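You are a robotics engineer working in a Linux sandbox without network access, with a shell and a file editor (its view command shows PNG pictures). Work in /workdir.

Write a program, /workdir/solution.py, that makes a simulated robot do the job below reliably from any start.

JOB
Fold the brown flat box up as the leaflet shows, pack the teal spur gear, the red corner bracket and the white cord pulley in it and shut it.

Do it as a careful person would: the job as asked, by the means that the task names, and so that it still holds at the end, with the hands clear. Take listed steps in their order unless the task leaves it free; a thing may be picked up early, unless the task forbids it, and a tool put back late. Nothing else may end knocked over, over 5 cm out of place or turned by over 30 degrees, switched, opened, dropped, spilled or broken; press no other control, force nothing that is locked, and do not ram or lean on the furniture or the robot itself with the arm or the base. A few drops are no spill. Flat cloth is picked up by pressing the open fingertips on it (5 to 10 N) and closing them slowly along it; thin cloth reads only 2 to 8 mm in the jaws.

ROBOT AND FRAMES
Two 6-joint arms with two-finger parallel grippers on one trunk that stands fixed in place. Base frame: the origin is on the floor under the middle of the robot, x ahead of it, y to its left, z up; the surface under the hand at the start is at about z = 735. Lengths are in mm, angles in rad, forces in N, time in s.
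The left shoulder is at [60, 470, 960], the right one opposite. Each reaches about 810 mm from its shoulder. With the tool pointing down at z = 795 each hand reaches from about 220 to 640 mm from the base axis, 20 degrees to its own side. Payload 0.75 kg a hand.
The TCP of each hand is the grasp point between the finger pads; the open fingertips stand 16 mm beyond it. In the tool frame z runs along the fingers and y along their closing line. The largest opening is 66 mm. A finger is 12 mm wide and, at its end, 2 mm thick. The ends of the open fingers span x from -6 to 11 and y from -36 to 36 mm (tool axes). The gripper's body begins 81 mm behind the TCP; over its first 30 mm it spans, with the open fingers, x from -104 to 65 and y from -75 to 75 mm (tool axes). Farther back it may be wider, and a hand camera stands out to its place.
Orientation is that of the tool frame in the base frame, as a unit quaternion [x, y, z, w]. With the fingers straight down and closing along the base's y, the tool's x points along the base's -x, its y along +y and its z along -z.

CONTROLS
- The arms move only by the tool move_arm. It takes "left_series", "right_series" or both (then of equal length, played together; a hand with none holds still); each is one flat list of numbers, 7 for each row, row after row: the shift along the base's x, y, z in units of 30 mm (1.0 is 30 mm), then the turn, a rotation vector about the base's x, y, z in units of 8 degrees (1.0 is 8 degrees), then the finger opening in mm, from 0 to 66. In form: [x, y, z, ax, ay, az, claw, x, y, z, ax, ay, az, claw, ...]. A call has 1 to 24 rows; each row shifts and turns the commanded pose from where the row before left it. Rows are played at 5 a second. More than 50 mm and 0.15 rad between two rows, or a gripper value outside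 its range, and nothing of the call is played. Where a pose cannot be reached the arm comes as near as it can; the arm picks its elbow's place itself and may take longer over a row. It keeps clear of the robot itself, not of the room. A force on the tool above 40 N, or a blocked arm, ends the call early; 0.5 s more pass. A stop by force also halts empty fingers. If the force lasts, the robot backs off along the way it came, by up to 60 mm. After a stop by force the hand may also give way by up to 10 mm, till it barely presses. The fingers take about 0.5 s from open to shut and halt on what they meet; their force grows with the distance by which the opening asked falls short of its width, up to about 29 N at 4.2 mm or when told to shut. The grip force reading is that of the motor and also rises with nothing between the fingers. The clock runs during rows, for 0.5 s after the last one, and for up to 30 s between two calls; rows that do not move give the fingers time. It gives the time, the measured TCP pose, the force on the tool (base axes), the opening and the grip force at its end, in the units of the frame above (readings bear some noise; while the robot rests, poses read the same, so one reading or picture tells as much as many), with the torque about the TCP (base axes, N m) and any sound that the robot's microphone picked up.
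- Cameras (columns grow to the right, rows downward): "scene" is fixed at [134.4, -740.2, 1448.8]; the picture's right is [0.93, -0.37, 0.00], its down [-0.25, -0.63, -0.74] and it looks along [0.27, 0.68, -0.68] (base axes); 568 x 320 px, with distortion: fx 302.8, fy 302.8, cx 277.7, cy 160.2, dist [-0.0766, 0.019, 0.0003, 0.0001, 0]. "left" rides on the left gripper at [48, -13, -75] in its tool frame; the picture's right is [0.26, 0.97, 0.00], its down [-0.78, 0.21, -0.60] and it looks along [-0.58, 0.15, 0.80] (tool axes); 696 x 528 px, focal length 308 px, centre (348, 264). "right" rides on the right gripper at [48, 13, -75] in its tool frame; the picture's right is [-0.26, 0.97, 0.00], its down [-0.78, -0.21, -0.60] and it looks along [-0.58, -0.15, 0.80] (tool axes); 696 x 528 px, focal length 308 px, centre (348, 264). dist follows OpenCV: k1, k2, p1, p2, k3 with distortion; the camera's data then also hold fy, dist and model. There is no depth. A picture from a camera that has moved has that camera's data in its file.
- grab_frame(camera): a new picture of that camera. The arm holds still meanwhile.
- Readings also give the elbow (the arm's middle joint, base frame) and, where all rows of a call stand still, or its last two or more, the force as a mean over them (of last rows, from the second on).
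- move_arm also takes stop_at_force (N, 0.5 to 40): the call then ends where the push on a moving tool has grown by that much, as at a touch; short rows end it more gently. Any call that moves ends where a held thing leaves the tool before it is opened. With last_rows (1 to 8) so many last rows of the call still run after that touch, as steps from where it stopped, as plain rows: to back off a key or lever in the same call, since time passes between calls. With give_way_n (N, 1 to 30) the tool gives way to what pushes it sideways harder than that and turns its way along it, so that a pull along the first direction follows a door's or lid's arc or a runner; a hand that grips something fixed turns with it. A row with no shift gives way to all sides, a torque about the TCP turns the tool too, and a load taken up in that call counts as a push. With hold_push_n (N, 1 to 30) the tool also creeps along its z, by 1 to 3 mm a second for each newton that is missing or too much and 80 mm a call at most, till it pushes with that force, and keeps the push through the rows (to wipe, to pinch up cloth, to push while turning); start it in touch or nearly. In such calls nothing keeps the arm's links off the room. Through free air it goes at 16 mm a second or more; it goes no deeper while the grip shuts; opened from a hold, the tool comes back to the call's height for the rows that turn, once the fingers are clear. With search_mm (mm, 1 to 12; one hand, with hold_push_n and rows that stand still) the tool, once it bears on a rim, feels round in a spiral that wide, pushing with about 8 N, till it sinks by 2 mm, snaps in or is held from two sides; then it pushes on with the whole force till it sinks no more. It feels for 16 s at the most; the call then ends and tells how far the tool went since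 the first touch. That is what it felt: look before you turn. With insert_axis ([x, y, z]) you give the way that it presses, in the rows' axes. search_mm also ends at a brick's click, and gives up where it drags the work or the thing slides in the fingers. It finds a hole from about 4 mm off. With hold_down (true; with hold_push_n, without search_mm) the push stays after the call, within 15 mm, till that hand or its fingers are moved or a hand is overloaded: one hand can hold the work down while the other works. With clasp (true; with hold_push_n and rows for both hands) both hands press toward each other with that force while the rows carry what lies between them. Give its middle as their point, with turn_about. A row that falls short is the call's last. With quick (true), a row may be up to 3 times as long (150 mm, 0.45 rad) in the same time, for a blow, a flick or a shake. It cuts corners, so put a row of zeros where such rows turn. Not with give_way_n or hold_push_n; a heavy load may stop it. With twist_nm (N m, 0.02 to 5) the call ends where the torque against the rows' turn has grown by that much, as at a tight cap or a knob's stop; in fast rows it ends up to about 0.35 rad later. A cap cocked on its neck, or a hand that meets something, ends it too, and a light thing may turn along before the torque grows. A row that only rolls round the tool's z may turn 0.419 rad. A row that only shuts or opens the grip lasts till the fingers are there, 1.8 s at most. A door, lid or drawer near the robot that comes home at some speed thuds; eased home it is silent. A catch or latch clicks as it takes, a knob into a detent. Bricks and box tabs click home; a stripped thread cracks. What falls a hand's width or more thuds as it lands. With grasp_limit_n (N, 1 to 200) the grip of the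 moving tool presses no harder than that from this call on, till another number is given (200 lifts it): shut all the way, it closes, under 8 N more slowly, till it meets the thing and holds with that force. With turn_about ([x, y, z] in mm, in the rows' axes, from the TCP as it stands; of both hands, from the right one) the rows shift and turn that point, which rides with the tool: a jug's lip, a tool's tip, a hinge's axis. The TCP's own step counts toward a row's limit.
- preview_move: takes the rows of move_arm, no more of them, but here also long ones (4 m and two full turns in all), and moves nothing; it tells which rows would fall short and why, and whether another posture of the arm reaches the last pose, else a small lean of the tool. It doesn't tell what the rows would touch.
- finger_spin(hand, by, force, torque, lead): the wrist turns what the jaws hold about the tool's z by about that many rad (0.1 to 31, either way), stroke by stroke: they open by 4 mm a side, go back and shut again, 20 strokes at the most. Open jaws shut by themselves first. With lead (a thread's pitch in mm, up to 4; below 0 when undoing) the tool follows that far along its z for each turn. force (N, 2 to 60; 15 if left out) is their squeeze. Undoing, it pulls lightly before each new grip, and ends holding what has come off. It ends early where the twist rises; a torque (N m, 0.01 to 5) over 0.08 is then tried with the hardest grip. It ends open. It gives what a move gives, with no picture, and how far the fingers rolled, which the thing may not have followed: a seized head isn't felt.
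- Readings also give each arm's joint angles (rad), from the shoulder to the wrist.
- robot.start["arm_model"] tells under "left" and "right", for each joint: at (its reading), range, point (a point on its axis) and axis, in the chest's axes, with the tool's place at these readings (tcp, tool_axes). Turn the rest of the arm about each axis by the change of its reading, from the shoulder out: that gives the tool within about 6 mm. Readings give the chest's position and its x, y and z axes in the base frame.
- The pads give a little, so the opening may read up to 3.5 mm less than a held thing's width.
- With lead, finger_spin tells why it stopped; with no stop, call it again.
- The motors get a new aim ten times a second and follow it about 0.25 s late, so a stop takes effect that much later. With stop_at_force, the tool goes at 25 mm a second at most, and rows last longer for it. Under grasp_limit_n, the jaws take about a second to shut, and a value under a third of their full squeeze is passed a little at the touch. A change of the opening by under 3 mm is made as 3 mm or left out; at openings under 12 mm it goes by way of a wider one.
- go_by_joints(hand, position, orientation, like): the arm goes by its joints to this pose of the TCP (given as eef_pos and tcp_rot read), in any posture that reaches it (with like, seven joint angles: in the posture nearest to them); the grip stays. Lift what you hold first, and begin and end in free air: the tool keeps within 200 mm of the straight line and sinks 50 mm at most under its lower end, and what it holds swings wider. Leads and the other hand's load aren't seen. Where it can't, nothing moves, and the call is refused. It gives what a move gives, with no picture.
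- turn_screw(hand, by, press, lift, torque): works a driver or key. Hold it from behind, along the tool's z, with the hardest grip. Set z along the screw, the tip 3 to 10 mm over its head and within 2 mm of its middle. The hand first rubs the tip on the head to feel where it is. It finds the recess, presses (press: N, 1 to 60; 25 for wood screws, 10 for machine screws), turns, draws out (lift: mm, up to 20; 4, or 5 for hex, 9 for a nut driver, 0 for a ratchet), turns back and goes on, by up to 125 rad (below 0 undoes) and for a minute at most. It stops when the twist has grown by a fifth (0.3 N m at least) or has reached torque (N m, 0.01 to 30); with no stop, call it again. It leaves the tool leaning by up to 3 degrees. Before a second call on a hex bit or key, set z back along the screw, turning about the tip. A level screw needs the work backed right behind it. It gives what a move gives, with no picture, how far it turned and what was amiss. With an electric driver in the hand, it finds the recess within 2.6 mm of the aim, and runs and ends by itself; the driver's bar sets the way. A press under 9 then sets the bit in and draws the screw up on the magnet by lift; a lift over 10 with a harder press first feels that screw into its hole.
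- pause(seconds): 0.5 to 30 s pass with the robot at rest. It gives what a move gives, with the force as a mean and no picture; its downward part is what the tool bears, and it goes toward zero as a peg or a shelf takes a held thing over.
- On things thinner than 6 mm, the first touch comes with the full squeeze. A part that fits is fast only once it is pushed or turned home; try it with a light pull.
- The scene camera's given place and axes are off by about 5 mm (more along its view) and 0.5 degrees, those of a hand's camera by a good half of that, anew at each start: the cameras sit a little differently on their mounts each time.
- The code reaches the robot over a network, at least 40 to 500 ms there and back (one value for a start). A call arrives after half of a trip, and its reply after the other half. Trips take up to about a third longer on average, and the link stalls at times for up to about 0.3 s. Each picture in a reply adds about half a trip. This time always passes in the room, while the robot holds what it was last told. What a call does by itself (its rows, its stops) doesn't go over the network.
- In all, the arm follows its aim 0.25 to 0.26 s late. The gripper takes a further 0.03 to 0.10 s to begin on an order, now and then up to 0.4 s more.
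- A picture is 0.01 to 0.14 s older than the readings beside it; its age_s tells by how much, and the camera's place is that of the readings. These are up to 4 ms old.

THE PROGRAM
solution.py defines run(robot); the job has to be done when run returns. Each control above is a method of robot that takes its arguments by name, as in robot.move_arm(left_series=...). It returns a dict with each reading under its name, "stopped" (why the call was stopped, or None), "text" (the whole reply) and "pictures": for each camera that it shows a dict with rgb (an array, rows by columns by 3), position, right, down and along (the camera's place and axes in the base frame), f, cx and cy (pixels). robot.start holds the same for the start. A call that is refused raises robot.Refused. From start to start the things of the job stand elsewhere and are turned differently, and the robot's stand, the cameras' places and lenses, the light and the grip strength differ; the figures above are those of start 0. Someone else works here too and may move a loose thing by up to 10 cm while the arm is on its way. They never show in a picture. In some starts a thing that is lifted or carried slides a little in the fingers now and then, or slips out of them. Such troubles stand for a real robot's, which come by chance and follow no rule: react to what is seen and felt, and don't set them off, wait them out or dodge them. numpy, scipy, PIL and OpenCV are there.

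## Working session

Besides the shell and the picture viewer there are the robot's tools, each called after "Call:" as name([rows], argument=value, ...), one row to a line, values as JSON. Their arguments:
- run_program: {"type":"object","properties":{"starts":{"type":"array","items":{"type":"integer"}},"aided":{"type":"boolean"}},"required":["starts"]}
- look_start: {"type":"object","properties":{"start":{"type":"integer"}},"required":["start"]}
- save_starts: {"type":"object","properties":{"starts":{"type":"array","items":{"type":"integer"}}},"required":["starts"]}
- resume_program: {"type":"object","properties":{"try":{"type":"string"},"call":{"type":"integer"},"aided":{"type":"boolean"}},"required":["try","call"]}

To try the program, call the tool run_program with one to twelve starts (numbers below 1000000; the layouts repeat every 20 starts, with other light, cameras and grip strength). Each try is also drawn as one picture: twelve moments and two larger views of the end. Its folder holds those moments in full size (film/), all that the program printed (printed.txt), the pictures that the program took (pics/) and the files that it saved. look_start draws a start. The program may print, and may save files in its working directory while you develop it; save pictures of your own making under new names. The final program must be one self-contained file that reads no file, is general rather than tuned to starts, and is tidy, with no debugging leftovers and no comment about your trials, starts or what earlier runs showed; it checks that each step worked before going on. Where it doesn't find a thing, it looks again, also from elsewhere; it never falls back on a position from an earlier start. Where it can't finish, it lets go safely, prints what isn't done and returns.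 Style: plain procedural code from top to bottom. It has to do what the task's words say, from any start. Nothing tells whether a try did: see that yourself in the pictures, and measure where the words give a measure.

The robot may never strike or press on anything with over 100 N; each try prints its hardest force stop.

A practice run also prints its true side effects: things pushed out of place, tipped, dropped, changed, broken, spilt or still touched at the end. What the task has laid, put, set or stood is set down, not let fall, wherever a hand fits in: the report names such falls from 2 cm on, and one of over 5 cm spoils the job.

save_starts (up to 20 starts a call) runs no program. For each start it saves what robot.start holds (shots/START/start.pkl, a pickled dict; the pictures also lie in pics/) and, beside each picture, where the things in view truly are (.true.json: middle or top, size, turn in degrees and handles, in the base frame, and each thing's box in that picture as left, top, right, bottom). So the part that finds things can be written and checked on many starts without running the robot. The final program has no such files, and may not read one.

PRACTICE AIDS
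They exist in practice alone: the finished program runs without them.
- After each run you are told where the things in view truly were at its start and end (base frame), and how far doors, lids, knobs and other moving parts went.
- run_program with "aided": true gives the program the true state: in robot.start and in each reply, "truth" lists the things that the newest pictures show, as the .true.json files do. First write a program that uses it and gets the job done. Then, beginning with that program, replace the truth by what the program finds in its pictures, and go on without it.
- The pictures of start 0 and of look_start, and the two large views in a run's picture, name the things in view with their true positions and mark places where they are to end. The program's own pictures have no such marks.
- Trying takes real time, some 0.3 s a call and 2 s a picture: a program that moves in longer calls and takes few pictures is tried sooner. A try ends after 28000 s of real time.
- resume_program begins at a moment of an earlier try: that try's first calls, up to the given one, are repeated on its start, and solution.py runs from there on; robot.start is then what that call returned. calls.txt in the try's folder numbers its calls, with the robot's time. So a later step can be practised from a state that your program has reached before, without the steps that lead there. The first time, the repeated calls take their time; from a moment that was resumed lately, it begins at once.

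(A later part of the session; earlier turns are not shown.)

```bash
cd /workdir && cat src/a_arm.py src/b_move.py
```

```text
"""Fold the flat mailer box, pack the three parts in it and shut it.

Lengths are in mm, forces in N.  Angles are in degrees where a step names them and in rad in the
estimate.  The box frame lies on the table under the middle of the box's floor: Y points to the
front wall, X to the side that is far from the robot, Z up.
"""
import re
from types import SimpleNamespace

import cv2
import numpy as np
from scipy.ndimage import map_coordinates
from scipy.spatial.transform import Rotation

S = SimpleNamespace()  # all that the program knows, filled in by begin()
HANDS = ('left', 'right')
TABLE = 735.0
DEG = np.pi / 180

# ---------------------------------------------------------------- geometry of the arms

MIRROR = {'left': -1.0, 'right': 1.0}
SHOULDER = {'left': np.array([60.0, 470, 960]), 'right': np.array([60.0, -470, 960])}
UPPER_ARM, FOREARM, HAND = np.array([59.55, 0, 300]), 300.0, 199.8
JOINT_MIN = np.array([-3.0, -1.75, 0.36, -3.0, -1.8, -3.0])
JOINT_MAX = np.array([3.0, 1.19, 3.05, 3.0, 2.15, 3.0])
TIP = np.array([3.4, 0, 15.3])  # middle of the shut fingertips' end, tool frame
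OPEN = 66.0


def rot(vector):
    return cv2.Rodrigues(np.array(vector, float))[0]


def unrot(R):
    return Rotation.from_matrix(R).as_rotvec()


def rot_y(a):
    return rot([0, a, 0])


def rot_z(a):
    return rot([0, 0, a])


def unit(v):
    return np.array(v, float) / np.linalg.norm(v)


def chain(hand, q):
    """TCP, tool axes, and a point and the axis of each joint."""
    m, shoulder = MIRROR[hand], SHOULDER[hand]
    R0 = rot_z(m * q[0])
    R1 = R0 @ rot_y(q[1])
    R2 = R1 @ rot_y(q[2])
    R3 = R2 @ rot_z(m * q[3])
    R4 = R3 @ rot_y(q[4])
    R5 = R4 @ rot_z(m * q[5])
    elbow = shoulder + R1 @ UPPER_ARM
    wrist = elbow + FOREARM * R2[:, 2]
    points = np.array([shoulder, shoulder, elbow, wrist, wrist, wrist])
    axes = np.array([[0, 0, m], R0[:, 1], R1[:, 1], m * R2[:, 2], R3[:, 1], m * R4[:, 2]])
    return wrist + HAND * R5[:, 2], R5, points, axes


def jacobian(hand, q):
    tcp, _, points, axes = chain(hand, q)
    return np.vstack([np.cross(axes, tcp - points).T, axes.T])


def inverse(hand, tcp, R):
    """Joint angles for a TCP pose, with the arm stretched toward it if it lies too far."""
    m, w = MIRROR[hand], tcp - HAND * R[:, 2] - SHOULDER[hand]
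    upper, crank = np.linalg.norm(UPPER_ARM), np.arctan2(UPPER_ARM[0], UPPER_ARM[2])
    bend = np.arccos(np.clip((w @ w - upper ** 2 - FOREARM ** 2) / (2 * upper * FOREARM), -1, 1))
    q1 = (np.arctan2(np.hypot(w[0], w[1]), w[2]) - crank
          - np.arctan2(FOREARM * np.sin(bend), upper + FOREARM * np.cos(bend)))
    waist = np.arctan2(w[1], w[0])
    M = (rot_z(waist) @ rot_y(q1 + bend + crank)).T @ R
    return np.array([m * waist, q1, bend + crank, m * np.arctan2(M[1, 2], M[0, 2]),
                     np.arccos(np.clip(M[2, 2], -1, 1)), m * np.arctan2(M[2, 1], -M[2, 0])])


def tool(yaw, lean=0.0, toward=0.0):
    """Fingers down with the camera looking along heading yaw, then the tips leant toward a heading."""
    t = toward * DEG
    return rot(lean * DEG * np.array([np.sin(t), -np.cos(t), 0])) @ rot_z(yaw * DEG) @ np.diag([-1.0, 1, -1])


# The estimate S.x (covariance S.P) holds for each arm its joints' zero errors, its base's shift and
# turn and its camera's shift and turn; then the scene camera's, the box's pose and its creases' angles.
ARM = {'left': slice(0, 18), 'right': slice(18, 36)}
SCENE, BOX, CREASES = slice(36, 42), slice(42, 45), slice(45, 59)
ARM_SPREAD = np.r_[np.array([1.2, 0.7, 0.7, 2.5, 2.5, 2.5]) * DEG, 6, 6, 3, [0.3 * DEG] * 3, 4, 4, 4, [0.3 * DEG] * 3]


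def true_tool(hand, q, x):
    """Where the TCP truly is when the motors read q."""
    c = x[ARM[hand]]
    tcp, R = chain(hand, q + c[:6])[:2]
    base = rot(c[9:12])
    return SHOULDER[hand] + base @ (tcp - SHOULDER[hand]) + c[6:9], base @ R


def motor_angles(hand, tcp, R):
    c = S.x[ARM[hand]]
    base = rot(c[9:12])
    return inverse(hand, SHOULDER[hand] + base.T @ (tcp - c[6:9] - SHOULDER[hand]), base.T @ R) - c[:6]


def reachable(hand, tip, R):
    q = motor_angles(hand, tip - R @ TIP, R)
    return bool((q > JOINT_MIN).all() and (q < JOINT_MAX).all() and q[2] > 0.5 and q[4] > 0.3)


def read_pose(hand):
    return np.array(S.reply[hand + '_eef_pos']), Rotation.from_quat(S.reply[hand + '_tcp_rot']).as_matrix()


def read_angles(hand):
    return inverse(hand, *read_pose(hand))


def where(hand):
    """True place of the point of the tool that is being steered."""
    tcp, R = true_tool(hand, read_angles(hand), S.x)
    return tcp + R @ S.point[hand]


# ---------------------------------------------------------------- moving the soft arms

STIFFNESS = np.array([82, 210, 245, 43, 82, 20]) * 1000.0  # N mm / rad
# How far the joints lag their command: a constant pose offset (6), sag under three masses, friction (6).
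LAG = np.array([-1, 0, -2, 0, 0, 0, -0.6, -0.9, -0.1, 4.3, 11.3, 9, 3, 3, 4])
LAG_SPREAD = np.array([1.5, 1.5, 3, 3, 3, 7, 0.15, 0.08, 0.03, 1, 1, 1, 0.7, 0.7, 1.3])
NO_FORCE = np.zeros(3)


def lag_terms(hand, q, way):
    _, R, points, axes = chain(hand, q)
    masses = ((points[2], 2), (points[3], 3), (points[3] + 100 * R[:, 2], 6))
    weight = np.array([np.sum(axes * np.cross(p - points, [0, 0, -9.81]), 1) * (np.arange(6) < n)
                       for p, n in masses]).T
    weight[:, 2] -= weight[:, 1]
    load = np.ones(6)
    load[1] = 0.22 + abs(weight[1] @ [1, 1.5, 1]) / 9500
    J = np.linalg.pinv(jacobian(hand, q))
    sag = weight / np.array([43, 265, 227, 10, 37, 10])[:, None]
    return np.hstack([J[:, :3], J[:, 3:] @ R / 1000, sag / 1000, np.diag(way * load) / 1000])


def learn_lag(hand):
    """After a move through free air: refine the lag model by where the arm came to rest."""
    A = lag_terms(hand, S.angles[hand], S.way[hand])
    miss = inverse(hand, *S.command[hand]) - read_angles(hand) - A @ S.lag[hand]
    if S.angles[hand][4] < 0.4 or abs(miss).max() > 0.08:
        return
    noise = np.array([1.5, 1.6, 2.2, 2.2, 2.5, 2.8]) / 1000 * np.where(abs(S.way[hand]) > 0.99, 1, 4)
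    P = S.lag_cov[hand] + np.diag(LAG_SPREAD * 0.05) ** 2
    K = P @ A.T @ np.linalg.inv(A @ P @ A.T + np.diag(noise ** 2))
    S.lag[hand] = S.lag[hand] + K @ miss
    S.lag_cov[hand] = P - K @ A @ P


def take_over(hand):
    """After a stop the command is the one that bears the arm's weight where it stands."""
    q = read_angles(hand)
    S.way[hand], S.angles[hand] = np.zeros(6), q
    S.command[hand] = chain(hand, q + lag_terms(hand, q, S.way[hand]) @ S.lag[hand])[:2]
    S.lag_cov[hand] = S.lag_cov[hand] + np.diag(np.r_[[5] * 3, [10] * 3, [0] * 9] ** 2)


def steer(hand, point):
    """From now on the aims of this hand mean this point of the tool."""
    place, R, grip, force = S.aim[hand]
    S.aim[hand] = (place + R @ (point - S.point[hand]), R, grip, force)
    S.point[hand] = np.array(point, float)


def aim(place, R, grip, force=NO_FORCE):
    return np.array(place, float), R, grip, np.array(force, float)


def blend(a, b, t):
    return aim(a[0] + (b[0] - a[0]) * t, rot(unrot(b[1] @ a[1].T) * t) @ a[1], a[2] + (b[2] - a[2]) * t,
               a[3] + (b[3] - a[3]) * t)


def row_for(hand, target):
    """One row of move_arm that makes up for the joints' lag and presses with the target's force."""
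    place, R, grip, force = target
    q = motor_angles(hand, place - R @ S.point[hand], R)
    S.way[hand] = np.clip(S.way[hand] + (q - S.angles[hand]) / 0.002, -1, 1)
    S.angles[hand] = q
    torque = jacobian(hand, q).T @ np.r_[force, np.cross(R @ S.point[hand], force)]
    tcp, R = chain(hand, q + lag_terms(hand, q, S.way[hand]) @ S.lag[hand] + torque / STIFFNESS)[:2]
    shift, turn = tcp - S.command[hand][0], unrot(R @ S.command[hand][1].T)
    part = min(1, 48 / (np.linalg.norm(shift) + 1e-9), 0.145 / (np.linalg.norm(turn) + 1e-9))
    S.command[hand] = (S.command[hand][0] + part * shift, rot(part * turn) @ S.command[hand][1])
    return [float(v) for v in np.r_[part * shift / 30, part * turn / (8 * DEG), np.clip(grip, 0, OPEN)]]


def move(step=25.0, wait=0, free=False, carrying=False, squeeze=200, **paths):
    """Lead one hand or both through aims (one, or a list), by rows of at most step mm.
    Gives False if a force, or the loss of a carried thing, ended the move."""
    paths = {h: [S.aim[h]] + (p if isinstance(p, list) else [p]) for h, p in paths.items()}
    todo = []
    for i in range(1, max(len(p) for p in paths.values())):
        legs = {h: (p[min(i - 1, len(p) - 1)], p[min(i, len(p) - 1)]) for h, p in paths.items()}
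        count = max(max(np.linalg.norm(b[0] - a[0]) / step, np.linalg.norm(unrot(b[1] @ a[1].T)) / 0.1,
                        np.linalg.norm(b[3] - a[3]) / 3, abs(b[2] - a[2]) / 15) for a, b in legs.values())
        count = max(1, int(np.ceil(count - 0.01)))
        todo += [{h: blend(a, b, k / count) for h, (a, b) in legs.items()} for k in range(1, count + 1)]
    todo += todo[-1:] * wait
    while todo:
        rows, todo = todo[:24], todo[24:]
        series = {h + '_series': sum((row_for(h, r[h]) for r in rows), []) for h in paths}
        S.reply = S.robot.move_arm(grasp_limit_n=squeeze, **series)
        stopped = S.reply['stopped']
        if stopped:
            done = int((re.findall(r'row (\d+)', stopped) or [len(rows)])[0])
            for h in paths:
                take_over(h)
            if carrying or 'left the tool' not in stopped:
                for h in paths:
                    S.aim[h] = aim(where(h), true_tool(h, read_angles(h), S.x)[1], rows[done - 1][h][2])
                return False
            todo = rows[done - 1:done] * 2 + rows[done:] + todo
    for h, path in paths.items():
        S.aim[h] = path[-1]
        if free:
            learn_lag(h)
    return True
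```

```bash
cd /workdir && cat src/c_see.py src/d_cal.py
```

```text
# ---------------------------------------------------------------- the box's panels


def both_halves(half):
    return half + [(-x, y) for x, y in half[::-1]]


def mirrored(outline, mx, my=1):
    return [(mx * x, my * y) for x, y in outline][::mx * my]


SIDE = [(91.5, -84), (144.5, -84), (144.5, 84), (91.5, 84)]
EAR = [(94.7, 83.3), (142.6, 83.3), (142.6, 123.1), (132.6, 143.2), (94.7, 143.2)]
WING = [(86, -296.5), (132, -278.8), (132, -195.5), (122.9, -177.5), (114, -163.8), (104.9, -153.8), (96, -147.9),
        (86, -146)]
# name: parent, direction in which it lies from its crease, the crease's distance, outline on the flat blank
PANELS = {
    'floor': (None, None, 0, both_halves([(91.5, -86.5), (91.5, 86.5)])),
    'far side': ('floor', (1, 0, 0), 91.5, SIDE),
    'near side': ('floor', (-1, 0, 0), 91.5, mirrored(SIDE, -1)),
    'far front ear': ('far side', (0, 1, 0), 83.3, EAR),
    'far back ear': ('far side', (0, -1, 0), 83.3, mirrored(EAR, 1, -1)),
    'near front ear': ('near side', (0, 1, 0), 83.3, mirrored(EAR, -1)),
    'near back ear': ('near side', (0, -1, 0), 83.3, mirrored(EAR, -1, -1)),
    'front wall': ('floor', (0, 1, 0), 86.5, both_halves([(92.8, 86.5), (92.8, 139.4)])),
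    'wall top': ('front wall', (0, 1, 0), 139.4, both_halves([(89, 139.4), (88.7, 146.4)])),
    'inner wall': ('wall top', (0, 1, 0), 146.4, both_halves(
        [(88.7, 146.4), (85.9, 197.4), (68.2, 197.5), (65.7, 200.5), (35.3, 200.5), (32.3, 197.5)])),
    'back wall': ('floor', (0, -1, 0), 86.5, both_halves([(91.5, -139.9), (91.5, -86.5)])),
    'lid': ('back wall', (0, -1, 0), 139.9, both_halves([(87, -303.3), (87, -139.9)])),
    'far wing': ('lid', (1, 0, 0), 86, WING),
    'near wing': ('lid', (-1, 0, 0), 86, mirrored(WING, -1)),
    'flap': ('lid', (0, -1, 0), 303.3, both_halves([(70.5, -347), (82.2, -303.3)])),
}
NAMES = list(PANELS)
INDEX = {name: CREASES.start + i for i, name in enumerate(NAMES[1:])}
HALF_CARD = 1.5


def edge_samples(spacing=4.0):
    """Points along all panels' edges on the flat blank, their outward normals and their panels."""
    points, normals, owners = [], [], []
    for i, name in enumerate(NAMES):
        outline = np.array(PANELS[name][3], float)
        for a, b in zip(outline, np.roll(outline, -1, 0)):
            count, d = int(np.ceil(np.linalg.norm(b - a) / spacing)), unit(b - a)
            points += [[*(a + (b - a) * (k + 0.5) / count), 0] for k in range(count)]
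            normals += [[d[1], -d[0], 0]] * count
            owners += [i] * count
    return np.array(points), np.array(normals), np.array(owners)


EDGE, EDGE_NORMAL, EDGE_PANEL = edge_samples()


def panel_frames(x):
    """For each panel the turn and shift that take the flat blank's mid-plane to the base frame."""
    bx, by, yaw = x[BOX]
    frames = {'floor': (rot_z(yaw), np.array([bx, by, TABLE + HALF_CARD]))}
    for name in NAMES[1:]:
        parent, (dx, dy, _), distance, _ = PANELS[name]
        R, shift = frames[parent]
        fold, pivot = rot([dy * x[INDEX[name]], -dx * x[INDEX[name]], 0]), np.array([dx, dy, 0]) * distance
        frames[name] = (R @ fold, shift + R @ (pivot - fold @ pivot))
    return frames


def placed(x, points, owners):
    frames = list(panel_frames(x).values())
    turns, shifts = np.array([f[0] for f in frames]), np.array([f[1] for f in frames])
    return np.einsum('nij,nj->ni', turns[owners], points) + shifts[owners]


def box_axes():
    return rot_z(S.x[BOX][2])


def at(x, y, z):
    """A point of the box frame in the base frame."""
    return np.array([*S.x[BOX][:2], TABLE]) + box_axes() @ [x, y, z]


def in_box(point):
    return box_axes().T @ (point - at(0, 0, 0))


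def angle(name):
    return S.x[INDEX[name]] / DEG


def doubt(part, spread):
    """Forget what was known about this part of the estimate, down to the given spread."""
    index = np.atleast_1d(np.arange(len(S.x))[part])
    S.P[index, index] += np.square(spread)


def expect(name, degrees, spread):
    S.x[INDEX[name]] = degrees * DEG
    doubt(INDEX[name], spread * DEG)


# ---------------------------------------------------------------- cameras


def prepare(name, picture):
    """Add to a picture what the fits need: the camera's mount, and where card, mat and fingers show."""
    u, _, v = np.linalg.svd(np.array([picture['right'], picture['down'], picture['along']], float).T)
    view = SimpleNamespace(name=name, R=u @ v, place=np.array(picture['position'], float),
                           focal=np.array([picture['f'], picture.get('fy', picture['f'])]),
                           centre=np.array([picture['cx'], picture['cy']]), dist=picture.get('dist'))
    view.rgb = cv2.GaussianBlur(np.asarray(picture['rgb'], np.float32), (0, 0), 0.7)
    r, g, b = np.moveaxis(view.rgb + 4, 2, 0)
    view.free = np.ones(r.shape, np.uint8)
    if name in HANDS:
        view.q = read_angles(name)
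        tcp, R = chain(name, view.q)[:2]
        view.R, view.place = R.T @ view.R, R.T @ (view.place - tcp)
        for side in (1, -1):
            finger = [(x, side * (S.reply[name + '_opening'] / 2 + y), z)
                      for z, xs, ys in ((17, (-4, 11), (-2, 4)), (-40, (-26, 22), (-2, 28))) for x in xs for y in ys]
            corners = pixels(view, (view.R, view.place + view_shift(name)), np.array(finger))[0]
            cv2.fillConvexPoly(view.free, cv2.convexHull(corners.astype(np.int32)), 0)
    view.card = ((r > 1.1 * g) & (r < 1.9 * g) & (r > 1.35 * b) & (r > 30) & (view.free > 0)).astype(np.float32)
    view.mat = ((g > 1.15 * r) & (g > 25) & (view.free > 0)).astype(np.float32)
    return view


def view_shift(hand):
    return S.x[ARM[hand]][12:15]


def snap(name):
    return prepare(name, S.robot.grab_frame(camera=name)['pictures'][name])


def camera(view, x):
    """True axes and place of the camera that took this view."""
    if view.name == 'scene':
        return rot(x[SCENE][3:]) @ view.R, view.place + x[SCENE][:3]
    c = x[ARM[view.name]]
    tcp, R = true_tool(view.name, view.q, x)
    return R @ view.R @ rot(c[15:18]), tcp + R @ (view.place + c[12:15])


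def to_pixels(view, local):
    uv = local[..., :2] / np.maximum(local[..., 2:], 10)
    if view.dist is not None:
        r2 = np.minimum(np.sum(uv ** 2, -1, keepdims=True), 2)
        uv = uv * (1 + view.dist[0] * r2 + view.dist[1] * r2 ** 2)
    return view.centre + view.focal * uv


def pixels(view, pose, points):
    local = (points - pose[1]) @ pose[0]
    return to_pixels(view, local), local[..., 2]


def sample(image, uv, order=1):
    return map_coordinates(image, [uv[..., 1], uv[..., 0]], order=order, cval=0)


def from_above(view, image, height, cell):
    """The image laid on a level plane over the table; also the base x and y of its rows and columns."""
    xs, ys = np.arange(60, 820, cell), np.arange(-760, 520, cell)
    grid = np.stack([*np.meshgrid(xs, ys, indexing='ij'), np.full((len(xs), len(ys)), TABLE + height)], -1)
    uv, depth = pixels(view, camera(view, S.x), grid)
    return (sample(image, uv) * (depth > 20)).astype(np.float32), xs, ys


# ---------------------------------------------------------------- finding the box in a view


def find_blank(views):
    """Match the flat blank's shape, at every place and turn, to the card that the views show."""
    cell, half = 5.0, 80
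    layers = [from_above(v, v.card - v.mat, 3, cell) for v in views]
    seen = cv2.copyMakeBorder(np.clip(sum(layer[0] for layer in layers), -1, 1), *[half] * 4, cv2.BORDER_CONSTANT)
    best = (-np.inf,)
    for yaw in np.arange(-180, 180, 3) * DEG:
        shape = np.zeros((2 * half + 1, 2 * half + 1), np.float32)
        for panel in PANELS.values():
            corners = np.array(panel[3]) @ rot_z(yaw)[:2, :2].T / cell + half
            cv2.fillPoly(shape, [np.round(corners[:, ::-1] * 16).astype(np.int32)], 1, shift=4)
        rim = cv2.dilate(shape, np.ones((11, 11))) - shape
        core = cv2.erode(shape, np.ones((11, 11)))
        _, score, _, (col, row) = cv2.minMaxLoc(cv2.matchTemplate(seen, shape - 0.7 * core - rim, cv2.TM_CCORR))
        best = max(best, (score, layers[0][1][row], layers[0][2][col], yaw))
    return best


def silhouette(view, x):
    """The edge samples that stand against the background: flat points, panels, pixels, image normals."""
    pose = camera(view, x)
    up = np.array([0, 0, HALF_CARD])
    middle = placed(x, EDGE, EDGE_PANEL)
    facing = np.sign(np.sum((placed(x, EDGE + up, EDGE_PANEL) - middle) * (pose[1] - middle), 1))
    points = EDGE + facing[:, None] * up
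    uv, depth = pixels(view, pose, placed(x, points, EDGE_PANEL))
    along = pixels(view, pose, placed(x, points + np.cross(up, EDGE_NORMAL), EDGE_PANEL))[0] - uv
    normal = along[:, ::-1] * [-1, 1] * facing[:, None] / (np.linalg.norm(along, axis=1)[:, None] + 1e-9)
    covered = np.zeros(view.card.shape, np.uint8)
    for i in range(len(NAMES)):
        cv2.fillPoly(covered, [np.round(np.clip(uv[EDGE_PANEL == i], -5000, 5000) * 4).astype(np.int32)], 1, shift=2)
    keep = (depth > 30) & (sample(covered, uv + 3 * normal, 0) + sample(covered, uv + 7 * normal, 0) == 0)
    return points[keep], EDGE_PANEL[keep], uv[keep], normal[keep]


def derivative(function, x, index):
    y = function(x)
    columns = []
    for i in index:
        nudged = x.copy()
        nudged[i] += 1e-4
        columns.append((function(nudged) - y) / 1e-4)
    return y, np.array(columns).T


def box_in_camera(view, x):
    R, place = camera(view, x)
    box_R, box_place = panel_frames(x)['floor']
    return R.T @ box_R, R.T @ (box_place - place)


def rough_fit(view, index):
    """Search the whole doubt about box and camera for the pose that best parts card from mat."""
    R0, t0 = box_in_camera(view, S.x)

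    def twist(x):
        R, t = box_in_camera(view, x)
        return np.r_[unrot(R @ R0.T), t - t0]

    J = derivative(twist, S.x, index)[1]
    P = S.P[np.ix_(index, index)]
    prior = J @ P @ J.T + np.diag(np.r_[[1e-6] * 3, [0.1] * 3])
    points, owners, _, normal = silhouette(view, S.x)
    if len(points) < 20:
        return S.x
    pick = np.linspace(0, len(points) - 1, 160).astype(int)
    local, normal = (placed(S.x, points[pick], owners[pick]) - at(0, 0, HALF_CARD)) @ box_axes() @ R0.T, normal[pick]
    random = np.random.default_rng(0)
    mean, cov = np.zeros(6), 1.5 * prior
    for blur in (16, 12, 9, 7, 5, 4, 3, 2, 2):
        card, mat = (cv2.GaussianBlur(m, (0, 0), blur) for m in (view.card, view.mat))
        tries = random.multivariate_normal(mean, cov, 900)
        uv = to_pixels(view, local @ Rotation.from_rotvec(tries[:, :3]).as_matrix().transpose(0, 2, 1)
                       + (t0 + tries[:, 3:])[:, None])
        inner, outer = uv - 1.3 * blur * normal, uv + 1.3 * blur * normal
        score = np.sum(sample(card, inner, 0) * sample(mat, outer, 0), 1)
        score -= 0.3 * np.sum(tries @ np.linalg.inv(prior) * tries, 1)
        elite = tries[np.argsort(-score)[:40]]
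        mean, cov = elite.mean(0), 1.6 * np.cov(elite.T) + 0.02 * cov
    x = S.x.copy()
    x[index] += P @ J.T @ np.linalg.solve(prior, mean)
    return x


def find_edges(view, uv, normal, reach):
    """Along each normal, the strongest step from card to background; also which samples could show one."""
    steps = np.arange(-reach - 3, reach + 3.01, 0.5)
    line = uv[:, None] + normal[:, None] * steps[:, None]
    level = sample(view.rgb[..., 0] - 0.7 * view.rgb[..., 2], line)
    fall = level[:, :-2] - level[:, 2:]
    n, k = np.arange(len(uv)), fall[:, 5:-5].argmax(1) + 5
    before, peak, after = fall[n, k - 1], fall[n, k], fall[n, k + 1]
    offset = steps[k + 1] + 0.25 * (before - after) / np.minimum(before - 2 * peak + after, -1e-6)
    found = uv + normal * offset[:, None]
    clear = sample(view.free, line, 0).min(1) > 0
    good = (clear & (peak >= before) & (peak >= after) & (peak > 0.1 * level[n, k - 4])
            & (sample(view.card, found - 2.5 * normal, 0) > 0)
            & (sample(view.mat, found + 3 * normal, 0) + sample(view.mat, found + 7 * normal, 0) > 0))
    known = view.card + view.mat
    shown = clear & (sample(known, uv - 4 * normal, 0) > 0) & (sample(known, uv + 7 * normal, 0) > 0)
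    return found, good, shown


def fine_fit(view, x, index):
    """Iterated Kalman update by the outline's edges.  Gives estimate, covariance, and hits and chances by panel."""
    size = len(index)
    information = np.zeros((size + 6, size + 6))
    information[:size, :size] = np.linalg.inv(S.P[np.ix_(index, index)])
    information[size:, size:] = np.diag(np.r_[[0.06 * DEG] * 3, [0.3] * 3] ** -2)
    x = np.r_[x, np.zeros(6)]  # the last six take up this one picture's own pose error
    start, free = np.r_[S.x, np.zeros(6)], np.r_[index, len(S.x) + np.arange(6)]
    for reach in (9, 6, 4, 2.5):
        points, owners, uv, normal = silhouette(view, x)
        found, good, shown = find_edges(view, uv, normal, reach)

        def misses(x):
            R, place = camera(view, x)
            uv = pixels(view, (R @ rot(x[-6:-3]), place + x[-3:]), placed(x, points, owners))[0]
            return np.sum((uv - found) * normal, 1)

        miss, J = derivative(misses, x, free)
        change = np.zeros(size + 6)
        for _ in range(6):
            weight = good / (1 + ((miss + J @ change) / (reach / 4)) ** 2) / 1.0 ** 2
            H = information + J.T @ (J * weight[:, None])
            change = -np.linalg.solve(H, information @ (x - start)[free] + J.T @ (weight * miss))
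        x[free] += change
    hit = good & (abs(miss + J @ change) < 1.5)
    prior, posterior = S.P[np.ix_(index, index)], np.linalg.inv(H)[:size, :size]
    gain = S.P[:, index] @ information[:size, :size]
    return (S.x + gain @ (x - start)[index], S.P - gain @ (prior - posterior) @ gain.T,
            np.bincount(owners[hit], minlength=len(NAMES)), np.bincount(owners[shown | hit], minlength=len(NAMES)))


def fit(view):
    """Improve the estimate by one view, if the box's outline is found in it.  Gives the hits by panel."""
    index = np.r_[SCENE if view.name == 'scene' else ARM[view.name], BOX, CREASES]
    x, P, hits, chances = fine_fit(view, rough_fit(view, index), index)
    S.last = hits, chances
    if hits.sum() < 40 or hits.sum() < 0.7 * chances.sum():
        return None
    S.x, S.P = x, (P + P.T) / 2
    return dict(zip(NAMES, hits))


# ---------------------------------------------------------------- getting ready

SIGHT = np.array([-0.43, 0, 0.9])  # the part of a hand's picture that the fingers leave free, tool axes
LENS = np.array([48.0, 0, -75])


def begin(robot):
    S.robot, S.reply = robot, robot.start
    S.x = np.zeros(CREASES.stop)
    S.P = np.diag(np.r_[ARM_SPREAD, ARM_SPREAD, [5] * 3, [0.5 * DEG] * 3, 8, 8, 2 * DEG, [0.1 * DEG] * 14] ** 2)
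    S.point = {h: TIP for h in HANDS}
    S.command = {h: (read_pose(h)[0] + [0, 0, 6], tool(0)) for h in HANDS}
    S.angles = {h: read_angles(h) for h in HANDS}
    S.aim = {h: aim(where(h), read_pose(h)[1], OPEN) for h in HANDS}
    S.way = {h: np.zeros(6) for h in HANDS}
    S.lag = {h: LAG.copy() for h in HANDS}
    S.lag_cov = {h: np.diag(LAG_SPREAD ** 2) for h in HANDS}


def parked(hand):
    return aim([270, -310 * MIRROR[hand], 960], tool(25 * MIRROR[hand]), OPEN)


def heading(hand, point):
    """Direction from this hand's shoulder to a point."""
    dx, dy = point[:2] - SHOULDER[hand][:2]
    return np.arctan2(dy, dx) / DEG


def view_of(hand, target, R, distance):
    """An aim from which this hand's camera sees the target, shifted toward the shoulder till it is in reach."""
    tip = target - R @ (SIGHT * distance + LENS - TIP)
    tip[2] = max(tip[2], TABLE + 125)
    tip[0] = np.clip(tip[0], 230, 480)
    for _ in range(40):
        if reachable(hand, tip, R):
            break
        tip[:2] += 10 * unit(np.array([250, -250 * MIRROR[hand]]) - tip[:2])
    return aim(tip, R, OPEN)


def calibrate(hand):
    """Look at the flat blank in varied postures, which tells how this arm and its camera truly sit."""
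    good = 0
    for turn, lean, toward, distance in ((0, 0, 0, 380), (0, 15, 180, 330), (-45, 20, 60, 300), (-85, 25, 0, 270),
                                         (-30, 25, -70, 270), (0, 25, 0, 260), (45, 20, -60, 300), (85, 25, 0, 270),
                                         (30, 25, 70, 270), (0, 0, 0, 250)):
        target = at(0, -60 + 70 * -MIRROR[hand], 0)
        radial = heading(hand, target)
        R = tool(radial + turn, lean, radial + toward)
        move(free=True, **{hand: view_of(hand, target, R, distance)})
        good += fit(snap(hand)) is not None
    return good >= 6
```

```bash
cd /workdir && cat src/e_fold.py src/f_steps.py
```

```text
# ---------------------------------------------------------------- hands on the card

YIELD = 190.0  # N mm at which a full-length crease gives
ELASTIC = 19.0  # degrees of bend at which it does
UP = np.array([0.0, 0, 1])
PRESS = 22.0  # N with which one hand holds the card down while the other works


def overfold(rest):
    """How far a crease has to be held folded to spring back to this angle."""
    return min(180.0, (rest + 5.5) / 0.63)


def box_tool(yaw, lean=0.0, toward=0.0):
    return box_axes() @ tool(yaw, lean, toward)


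def joints_at(hand, place, R):
    return motor_angles(hand, place - R @ TIP, R)


def go_to(hand, target, height=130):
    """Travel to an aim through free air, no lower than this height, turning the way that the wrist can."""
    steer(hand, TIP)
    place, R, grip, _ = S.aim[hand]
    z = max(TABLE + height, min(place[2], target[0][2]))
    first, last = np.array([*place[:2], max(z, place[2])]), np.array([*target[0][:2], max(z, target[0][2])])
    q0, q1 = joints_at(hand, first, R), joints_at(hand, last, target[1])
    half_way = aim((first + last) / 2, true_tool(hand, (q0 + q1) / 2, S.x)[1], target[2])
    return move(free=True, **{hand: [aim(first, R, grip), half_way, aim(last, *target[1:3]), target]})


def withdraw(hand):
    move(**{hand: aim(*S.aim[hand][:3])})
    go_to(hand, parked(hand))


def hold(hand, x, y, R, force=PRESS):
    """Press the card on the table with the shut fingertips."""
    low = 3 + 5.3 * abs(R[2, 0]) + 2 * abs(R[2, 1])
    go_to(hand, aim(at(x, y, low + 12), R, 0))
    move(step=4, **{hand: [aim(at(x, y, low), R, 0), aim(at(x, y, low), R, 0, -force * UP)]})


def work(hand, holder, path, **options):
    """Lead a hand along a path while the holder, pressing on the card, takes up part of its push."""
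    place, R, grip, force = S.aim[holder]
    against = [aim(place, R, grip, [*(-0.45 * p[3][:2]), force[2]]) for p in path]
    return move(**{hand: path, holder: against}, **options)


def swing(name, side):
    """For a panel whose parent lies flat: a point of its crease, its level direction, its length."""
    _, out, distance, outline = PANELS[name]
    across_box = side * np.array([abs(out[1]), abs(out[0]), 0])
    return at(*(distance * np.array(out) + across_box + HALF_CARD * UP)), box_axes() @ out


def swung(out, degrees):
    """Directions along a panel and across it, the way it folds."""
    c, s = np.cos(degrees * DEG), np.sin(degrees * DEG)
    return out * c + UP * s, UP * c - out * s


def by_finger(place, R, out, grip, force=NO_FORCE):
    """An aim for the inner edge of the fingertip that lies toward out."""
    return aim(place - R[:, 1] * np.sign(R[:, 1] @ out) * grip / 2, R, grip, force)


def raise_edge(hand, holder, crease, out, length, R, push, until, elastic=ELASTIC):
    """Crease a flat panel a little by the friction of one open finger that pushes on its edge."""
    rim = crease + length * out - UP
    go_to(hand, by_finger(rim + 6 * out + 12 * UP, R, out, OPEN))
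    move(step=3, **{hand: [by_finger(rim + 4.5 * out, R, out, OPEN, -f * UP) for f in (0, 3)]})
    felt = UP * (where(hand) - S.aim[hand][0])
    first = min(5, push)
    work(hand, holder, [by_finger(rim + felt, R, out, OPEN, -first * out - f * UP) for f in (3, 0)], step=2)
    rep('land', hand, holder)
    path = []
    for degrees in np.linspace(0, until, 11)[1:]:
        along, across = swung(out, degrees)
        part = min(1, degrees / elastic)
        force = across * YIELD / length * part - along * min(push, first + 14 * part)
        path.append(by_finger(crease + felt + length * along - across, R, out, OPEN, force))
    work(hand, holder, path, step=4, wait=14)
    rep('raised', hand, holder)
    slipped = (path[-1][0] - where(hand)) @ along > 9
    place = where(hand) + 20 * UP * slipped
    work(hand, holder, [aim(place, R, OPEN), by_finger(rim + 8 * out + UP * (place - rim), R, out, OPEN)], step=10)
    return felt


def pushing(crease, out, length, R, degrees, moment, grip=None):
    """An aim whose outer finger leans a panel over to this angle, against this moment of its crease."""
    along, across = swung(out, degrees)
    place = crease + length * along - HALF_CARD * across - 10 * (along if degrees > 90 else UP)
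    place[2] = max(place[2], crease[2] - 0.5)
    way = across if degrees > 80 else unit(0.18 * UP - out)
    force = way * moment / (way @ across) / (length - 10 * (degrees > 90))
    return by_finger(place, R, out, np.interp(degrees, (40, 90), (OPEN, 26)) if grip is None else grip, force)


def fold_flat(name, hand, holder, lift_at, push_at, length, yaw, rest):
    crease, out = swing(name, lift_at)
    R = box_tool(yaw, 5, np.arctan2(*-np.array(PANELS[name][1])[1::-1]) / DEG)
    felt = raise_edge(hand, holder, crease, out, length, R, 12, 24)
    rep('lifted', hand)
    clear_report('lift ' + name)
    over, crease = overfold(rest), swing(name, push_at)[0] + felt
    rim = crease + (length + 6) * out
    work(hand, holder, [by_finger(rim + z * UP, R, out, OPEN) for z in (12, 0)], step=6)
    work(hand, holder, [pushing(crease, out, length, R, a, YIELD * np.clip((a - 6) / ELASTIC, 0, 1))
                        for a in np.arange(6, 61, 6)], step=6)
    rep('60', hand, holder)
    R = box_tool(yaw)
    work(hand, holder, [pushing(crease, out, length, R, a, YIELD) for a in np.linspace(70, over - 8, 9)], step=10)
    target, across = pushing(crease, out, length, R, over, 0)[0], swung(out, over)[1]
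    moment, held = YIELD, 0
    for _ in range(20):
        work(hand, holder, [pushing(crease, out, length, R, over, moment)], wait=1)
        short = (target - where(hand)) @ across
        rep(('over', round(moment), round(short, 1)), hand)
        moment += np.clip(15 * short, -60, 50) * (abs(short) > 0.7)
        held += short < 1.5
        if held == 6 or moment > 3.5 * YIELD:
            break
    expect(name, over, 0)
    work(hand, holder, [pushing(crease, out, length, R, a, 0) for a in np.linspace(over - 10, rest - 12, 7)], step=10)
    expect(name, rest, 4)
    rep('folded', hand)
    clear_report('push ' + name)


def frame_with(name, angles):
    """A panel's turn and shift if some creases had these angles."""
    x = S.x.copy()
    for crease, degrees in angles.items():
        x[INDEX[crease]] = degrees * DEG
    return panel_frames(x)[name]


def riding(name, degrees, point, R):
    """Place and axes of something that rides with a panel, given on the flat blank."""
    turn, shift = frame_with(name, {name: degrees})
    return turn @ [*point, 0] + shift, turn @ R


def astride(pointing, face):
    """Tool axes on the flat blank: the fingers point along a heading and close across the card."""
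    z, y = rot_z(pointing * DEG)[:, 0], face * UP
    return np.array([np.cross(y, z), y, z]).T


def bend(hand, name, point, pointing, rest):
    """Pinch a standing panel, fold it beyond the angle wanted, let it spring back and let go."""
    start, over = angle(name), overfold(rest)
    R = min((astride(pointing, face) for face in (1, -1)),
            key=lambda R: abs(joints_at(hand, *riding(name, (start + over) / 2, point, R))[5]))
    place, axes = riding(name, start, point, R)
    go_to(hand, aim(place - 35 * axes[:, 2], axes, 30), 90)
    move(step=12, **{hand: aim(place, axes, 30)})
    move(wait=2, **{hand: aim(place, axes, 0)})
    rep(('pinched', S.reply[hand + '_opening']), hand)
    move(step=8, **{hand: [aim(*riding(name, a, point, R), 0) for a in np.linspace(start, over, 30)]})
    S.reply = S.robot.pause(seconds=8)
    rep('over', hand)
    move(step=8, **{hand: [aim(*riding(name, a, point, R), 0) for a in np.linspace(over, rest, 12)]})
    place, axes = riding(name, rest, point, R)
    move(wait=2, **{hand: aim(place, axes, 20)})
    move(step=15, **{hand: aim(place - 40 * axes[:, 2], axes, 20)})
    expect(name, rest, 4)
    rep('bent', hand)
    clear_report(name)


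def reaching(hand, points):
    """The most upright tool axes with which this hand works at all these points with a well bent elbow."""
    radial = heading(hand, np.mean(points, 0))
    for lean in range(0, 41, 5):
        R = tool(radial, lean, radial)
        if all(joints_at(hand, p, R)[2] > 1.05 for p in points):
            break
    return R


def slide(goal, spots):
    """Drag the box to a pose, with each hand's fingertips pressing on a spot of the flat card."""
    poses = np.linspace(S.x[BOX], goal, 13)
    paths = {}
    for hand, (x, y) in spots.items():
        points = np.array([[*p[:2], TABLE] + rot_z(p[2]) @ [x, y, 0] for p in poses])
        R = reaching(hand, points)
        hold(hand, x, y, R, 11)
        way = unit(points[-1] - points[0] + 1e-6) * min(1, np.linalg.norm(points[-1] - points[0]) / 4)
        paths[hand] = [aim([*p[:2], S.aim[hand][0][2]], R, 0, 3.6 * way - 11 * UP) for p in points]
    move(step=8, wait=1, **paths)
    rep('slid', *spots)
    move(**{h: aim(where(h), S.aim[h][1], 0) for h in spots})
    S.x[BOX] = goal
    doubt(BOX, [12, 12, 3 * DEG])
    clear_report('slide')


# ---------------------------------------------------------------- the leaflet's steps


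def fold_side(name):
    m = PANELS[name][1][0]
    hand, holder = ('right', 'left')[::m]
    half = 90 - 90 * m
    hold(holder, 5 - 45 * m - 10 * (m < 0) - 5 * (m > 0), -30 * m, box_tool(half - 90, 29, half - 50))
    fold_flat(name, hand, holder, -48 * m, -70 * m, 53, half + 90, 88)
    for ear in (name.replace('side', 'front ear'), name.replace('side', 'back ear')):
        expect(ear, -12, 8)
    withdraw(hand)
    withdraw(holder)


def fold_ears(end):
    hand, holder = ('left', 'right')[::end]
    hold(holder, 0, -180 * end, box_tool(0, 5, 90 * end), 12)
    for side, m in (('far', 1), ('near', -1)):
        bend(hand, side + (' front ear' if end > 0 else ' back ear'), (125 * m, 123 * end), 90 + 90 * m, 87)
    withdraw(hand)
    withdraw(holder)


def rolling(wall, roll, felt):
    """The left hand's aim with the front wall and the inner wall folded so far: the finger that is
    nearer to the box pushes the inner wall, the other one backs the front wall."""
    out, top = box_axes()[:, 1], min(90, 0.65 * roll)
    turn, shift = frame_with('inner wall', {'front wall': wall, 'wall top': top, 'inner wall': roll - top})
    along, across = turn[:, 1], turn[:, 2]
    edge = turn @ [45, 197.5, -HALF_CARD] + shift + felt
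    lean = np.interp(roll, (80, 110), (24, 0))
    if wall + roll < 90:
        place = edge - 14 * UP
        place[2] = max(place[2], TABLE + 1 + felt[2])
    else:
        place = edge - np.interp(roll, (90, 155), (14, 5)) * along
    place += np.interp(roll, (60, 120), (2, 0)) * out
    if wall < 90:
        way = unit(0.18 * UP - out)
        lever = np.cross(edge - at(0, 86.5 if wall else 143, HALF_CARD), way) @ box_axes()[:, 0]
        force = way * YIELD * min(1, roll / 38) / lever
    else:
        force = across * YIELD / 38 - out * np.interp(roll, (70, 155), (0, 8)) - UP * np.interp(roll, (100, 155), (0, 4))
    span = (88 - in_box(place)[1]) / np.cos(lean * DEG)
    grip = np.interp(roll, (45, 60, 80, 100), (0, 62, 62, span)) if roll < 100 else span
    return by_finger(place, box_tool(0, lean, -90), -out, grip, force)


def rock():
    place, R, grip, force = S.aim['left']
    place = at(45, 83, 9)
    move(wait=4, left=aim(place, R, 0))
    rep(('shut', S.reply['left_opening'], S.reply['left_grip_force']), 'left')
    S.x[BOX][:2] += box_axes()[:2, 1] * (in_box(where('left'))[1] - 83)
    move(wait=1, left=aim(at(45, 81, 9), R, 14))
    rep(('eased', S.reply['left_opening'], S.reply['left_grip_force']), 'left')
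    move(wait=5, squeeze=10, left=aim(at(45, 83, 9), R, 0, -3 * UP))
    rep(('light', S.reply['left_opening'], S.reply['left_grip_force']), 'left')
    checkpoint('shut')
    move(right=aim(*S.aim['right'][:3]))
    R = box_tool(90, 22, 35)
    move(right=[aim(at(-10, -85, 75), S.aim['right'][1], 0), aim(at(-62, -85, 85), R, 0)])
    move(free=True, right=[aim(at(-62, 78, 75), R, 0), aim(at(-62, 78, 66), R, 0)])
    for f in (0, 4, 8, 12, 16, 20, 24):
        move(step=4, wait=2, right=aim(at(-62, 78, 57), R, 0, -f * UP))
        rep(('press', f, S.reply['left_opening'], S.reply['left_grip_force']), 'left', 'right')
        if 'click' in S.reply['text']:
            say([k for k in S.reply], S.reply.get('heard'))
            break
    move(right=aim(at(-62, 78, 57), R, 0, -3 * UP))
    move(wait=3, left=aim(place, S.aim['left'][1], 40))
    rep('open', 'left', 'right')
    move(left=aim(at(45, 83, 80), S.aim['left'][1], 40))
    withdraw('left')
    rep('gone', 'left', 'right')
    withdraw('right')


def roll_front_wall():
    hold('right', 0, -44, box_tool(0, 30, 90))
    felt = raise_edge('left', 'right', at(0, 143, HALF_CARD), box_axes()[:, 1], 54.5, box_tool(0, 5, -90), 12, 35, 38)
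    rep('lifted', 'left')
    R = box_tool(0, 24, -90)
    go_to('left', aim(at(45, 208, 12) + felt, R, 0), 40)
    move(step=4, left=aim(at(45, 208, 1) + felt, R, 0))
    for part in ([(0, r) for r in range(10, 46, 5)], [(w, 45) for w in range(5, 46, 5)], [(w, 45) for w in range(50, 91, 5)], [(90, r) for r in range(50, 81, 5)], [(90, r) for r in range(85, 156, 5)]):
        work('left', 'right', [rolling(w, r, felt) for w, r in part], step=8)
        rep((part[-1], S.reply['left_opening']), 'left', 'right')
    rock()
    rep('open', 'left', 'right')
    for name in ('front wall', 'wall top', 'inner wall'):
        expect(name, 90, 2)
    clear_report('front wall')
    withdraw('left')
```

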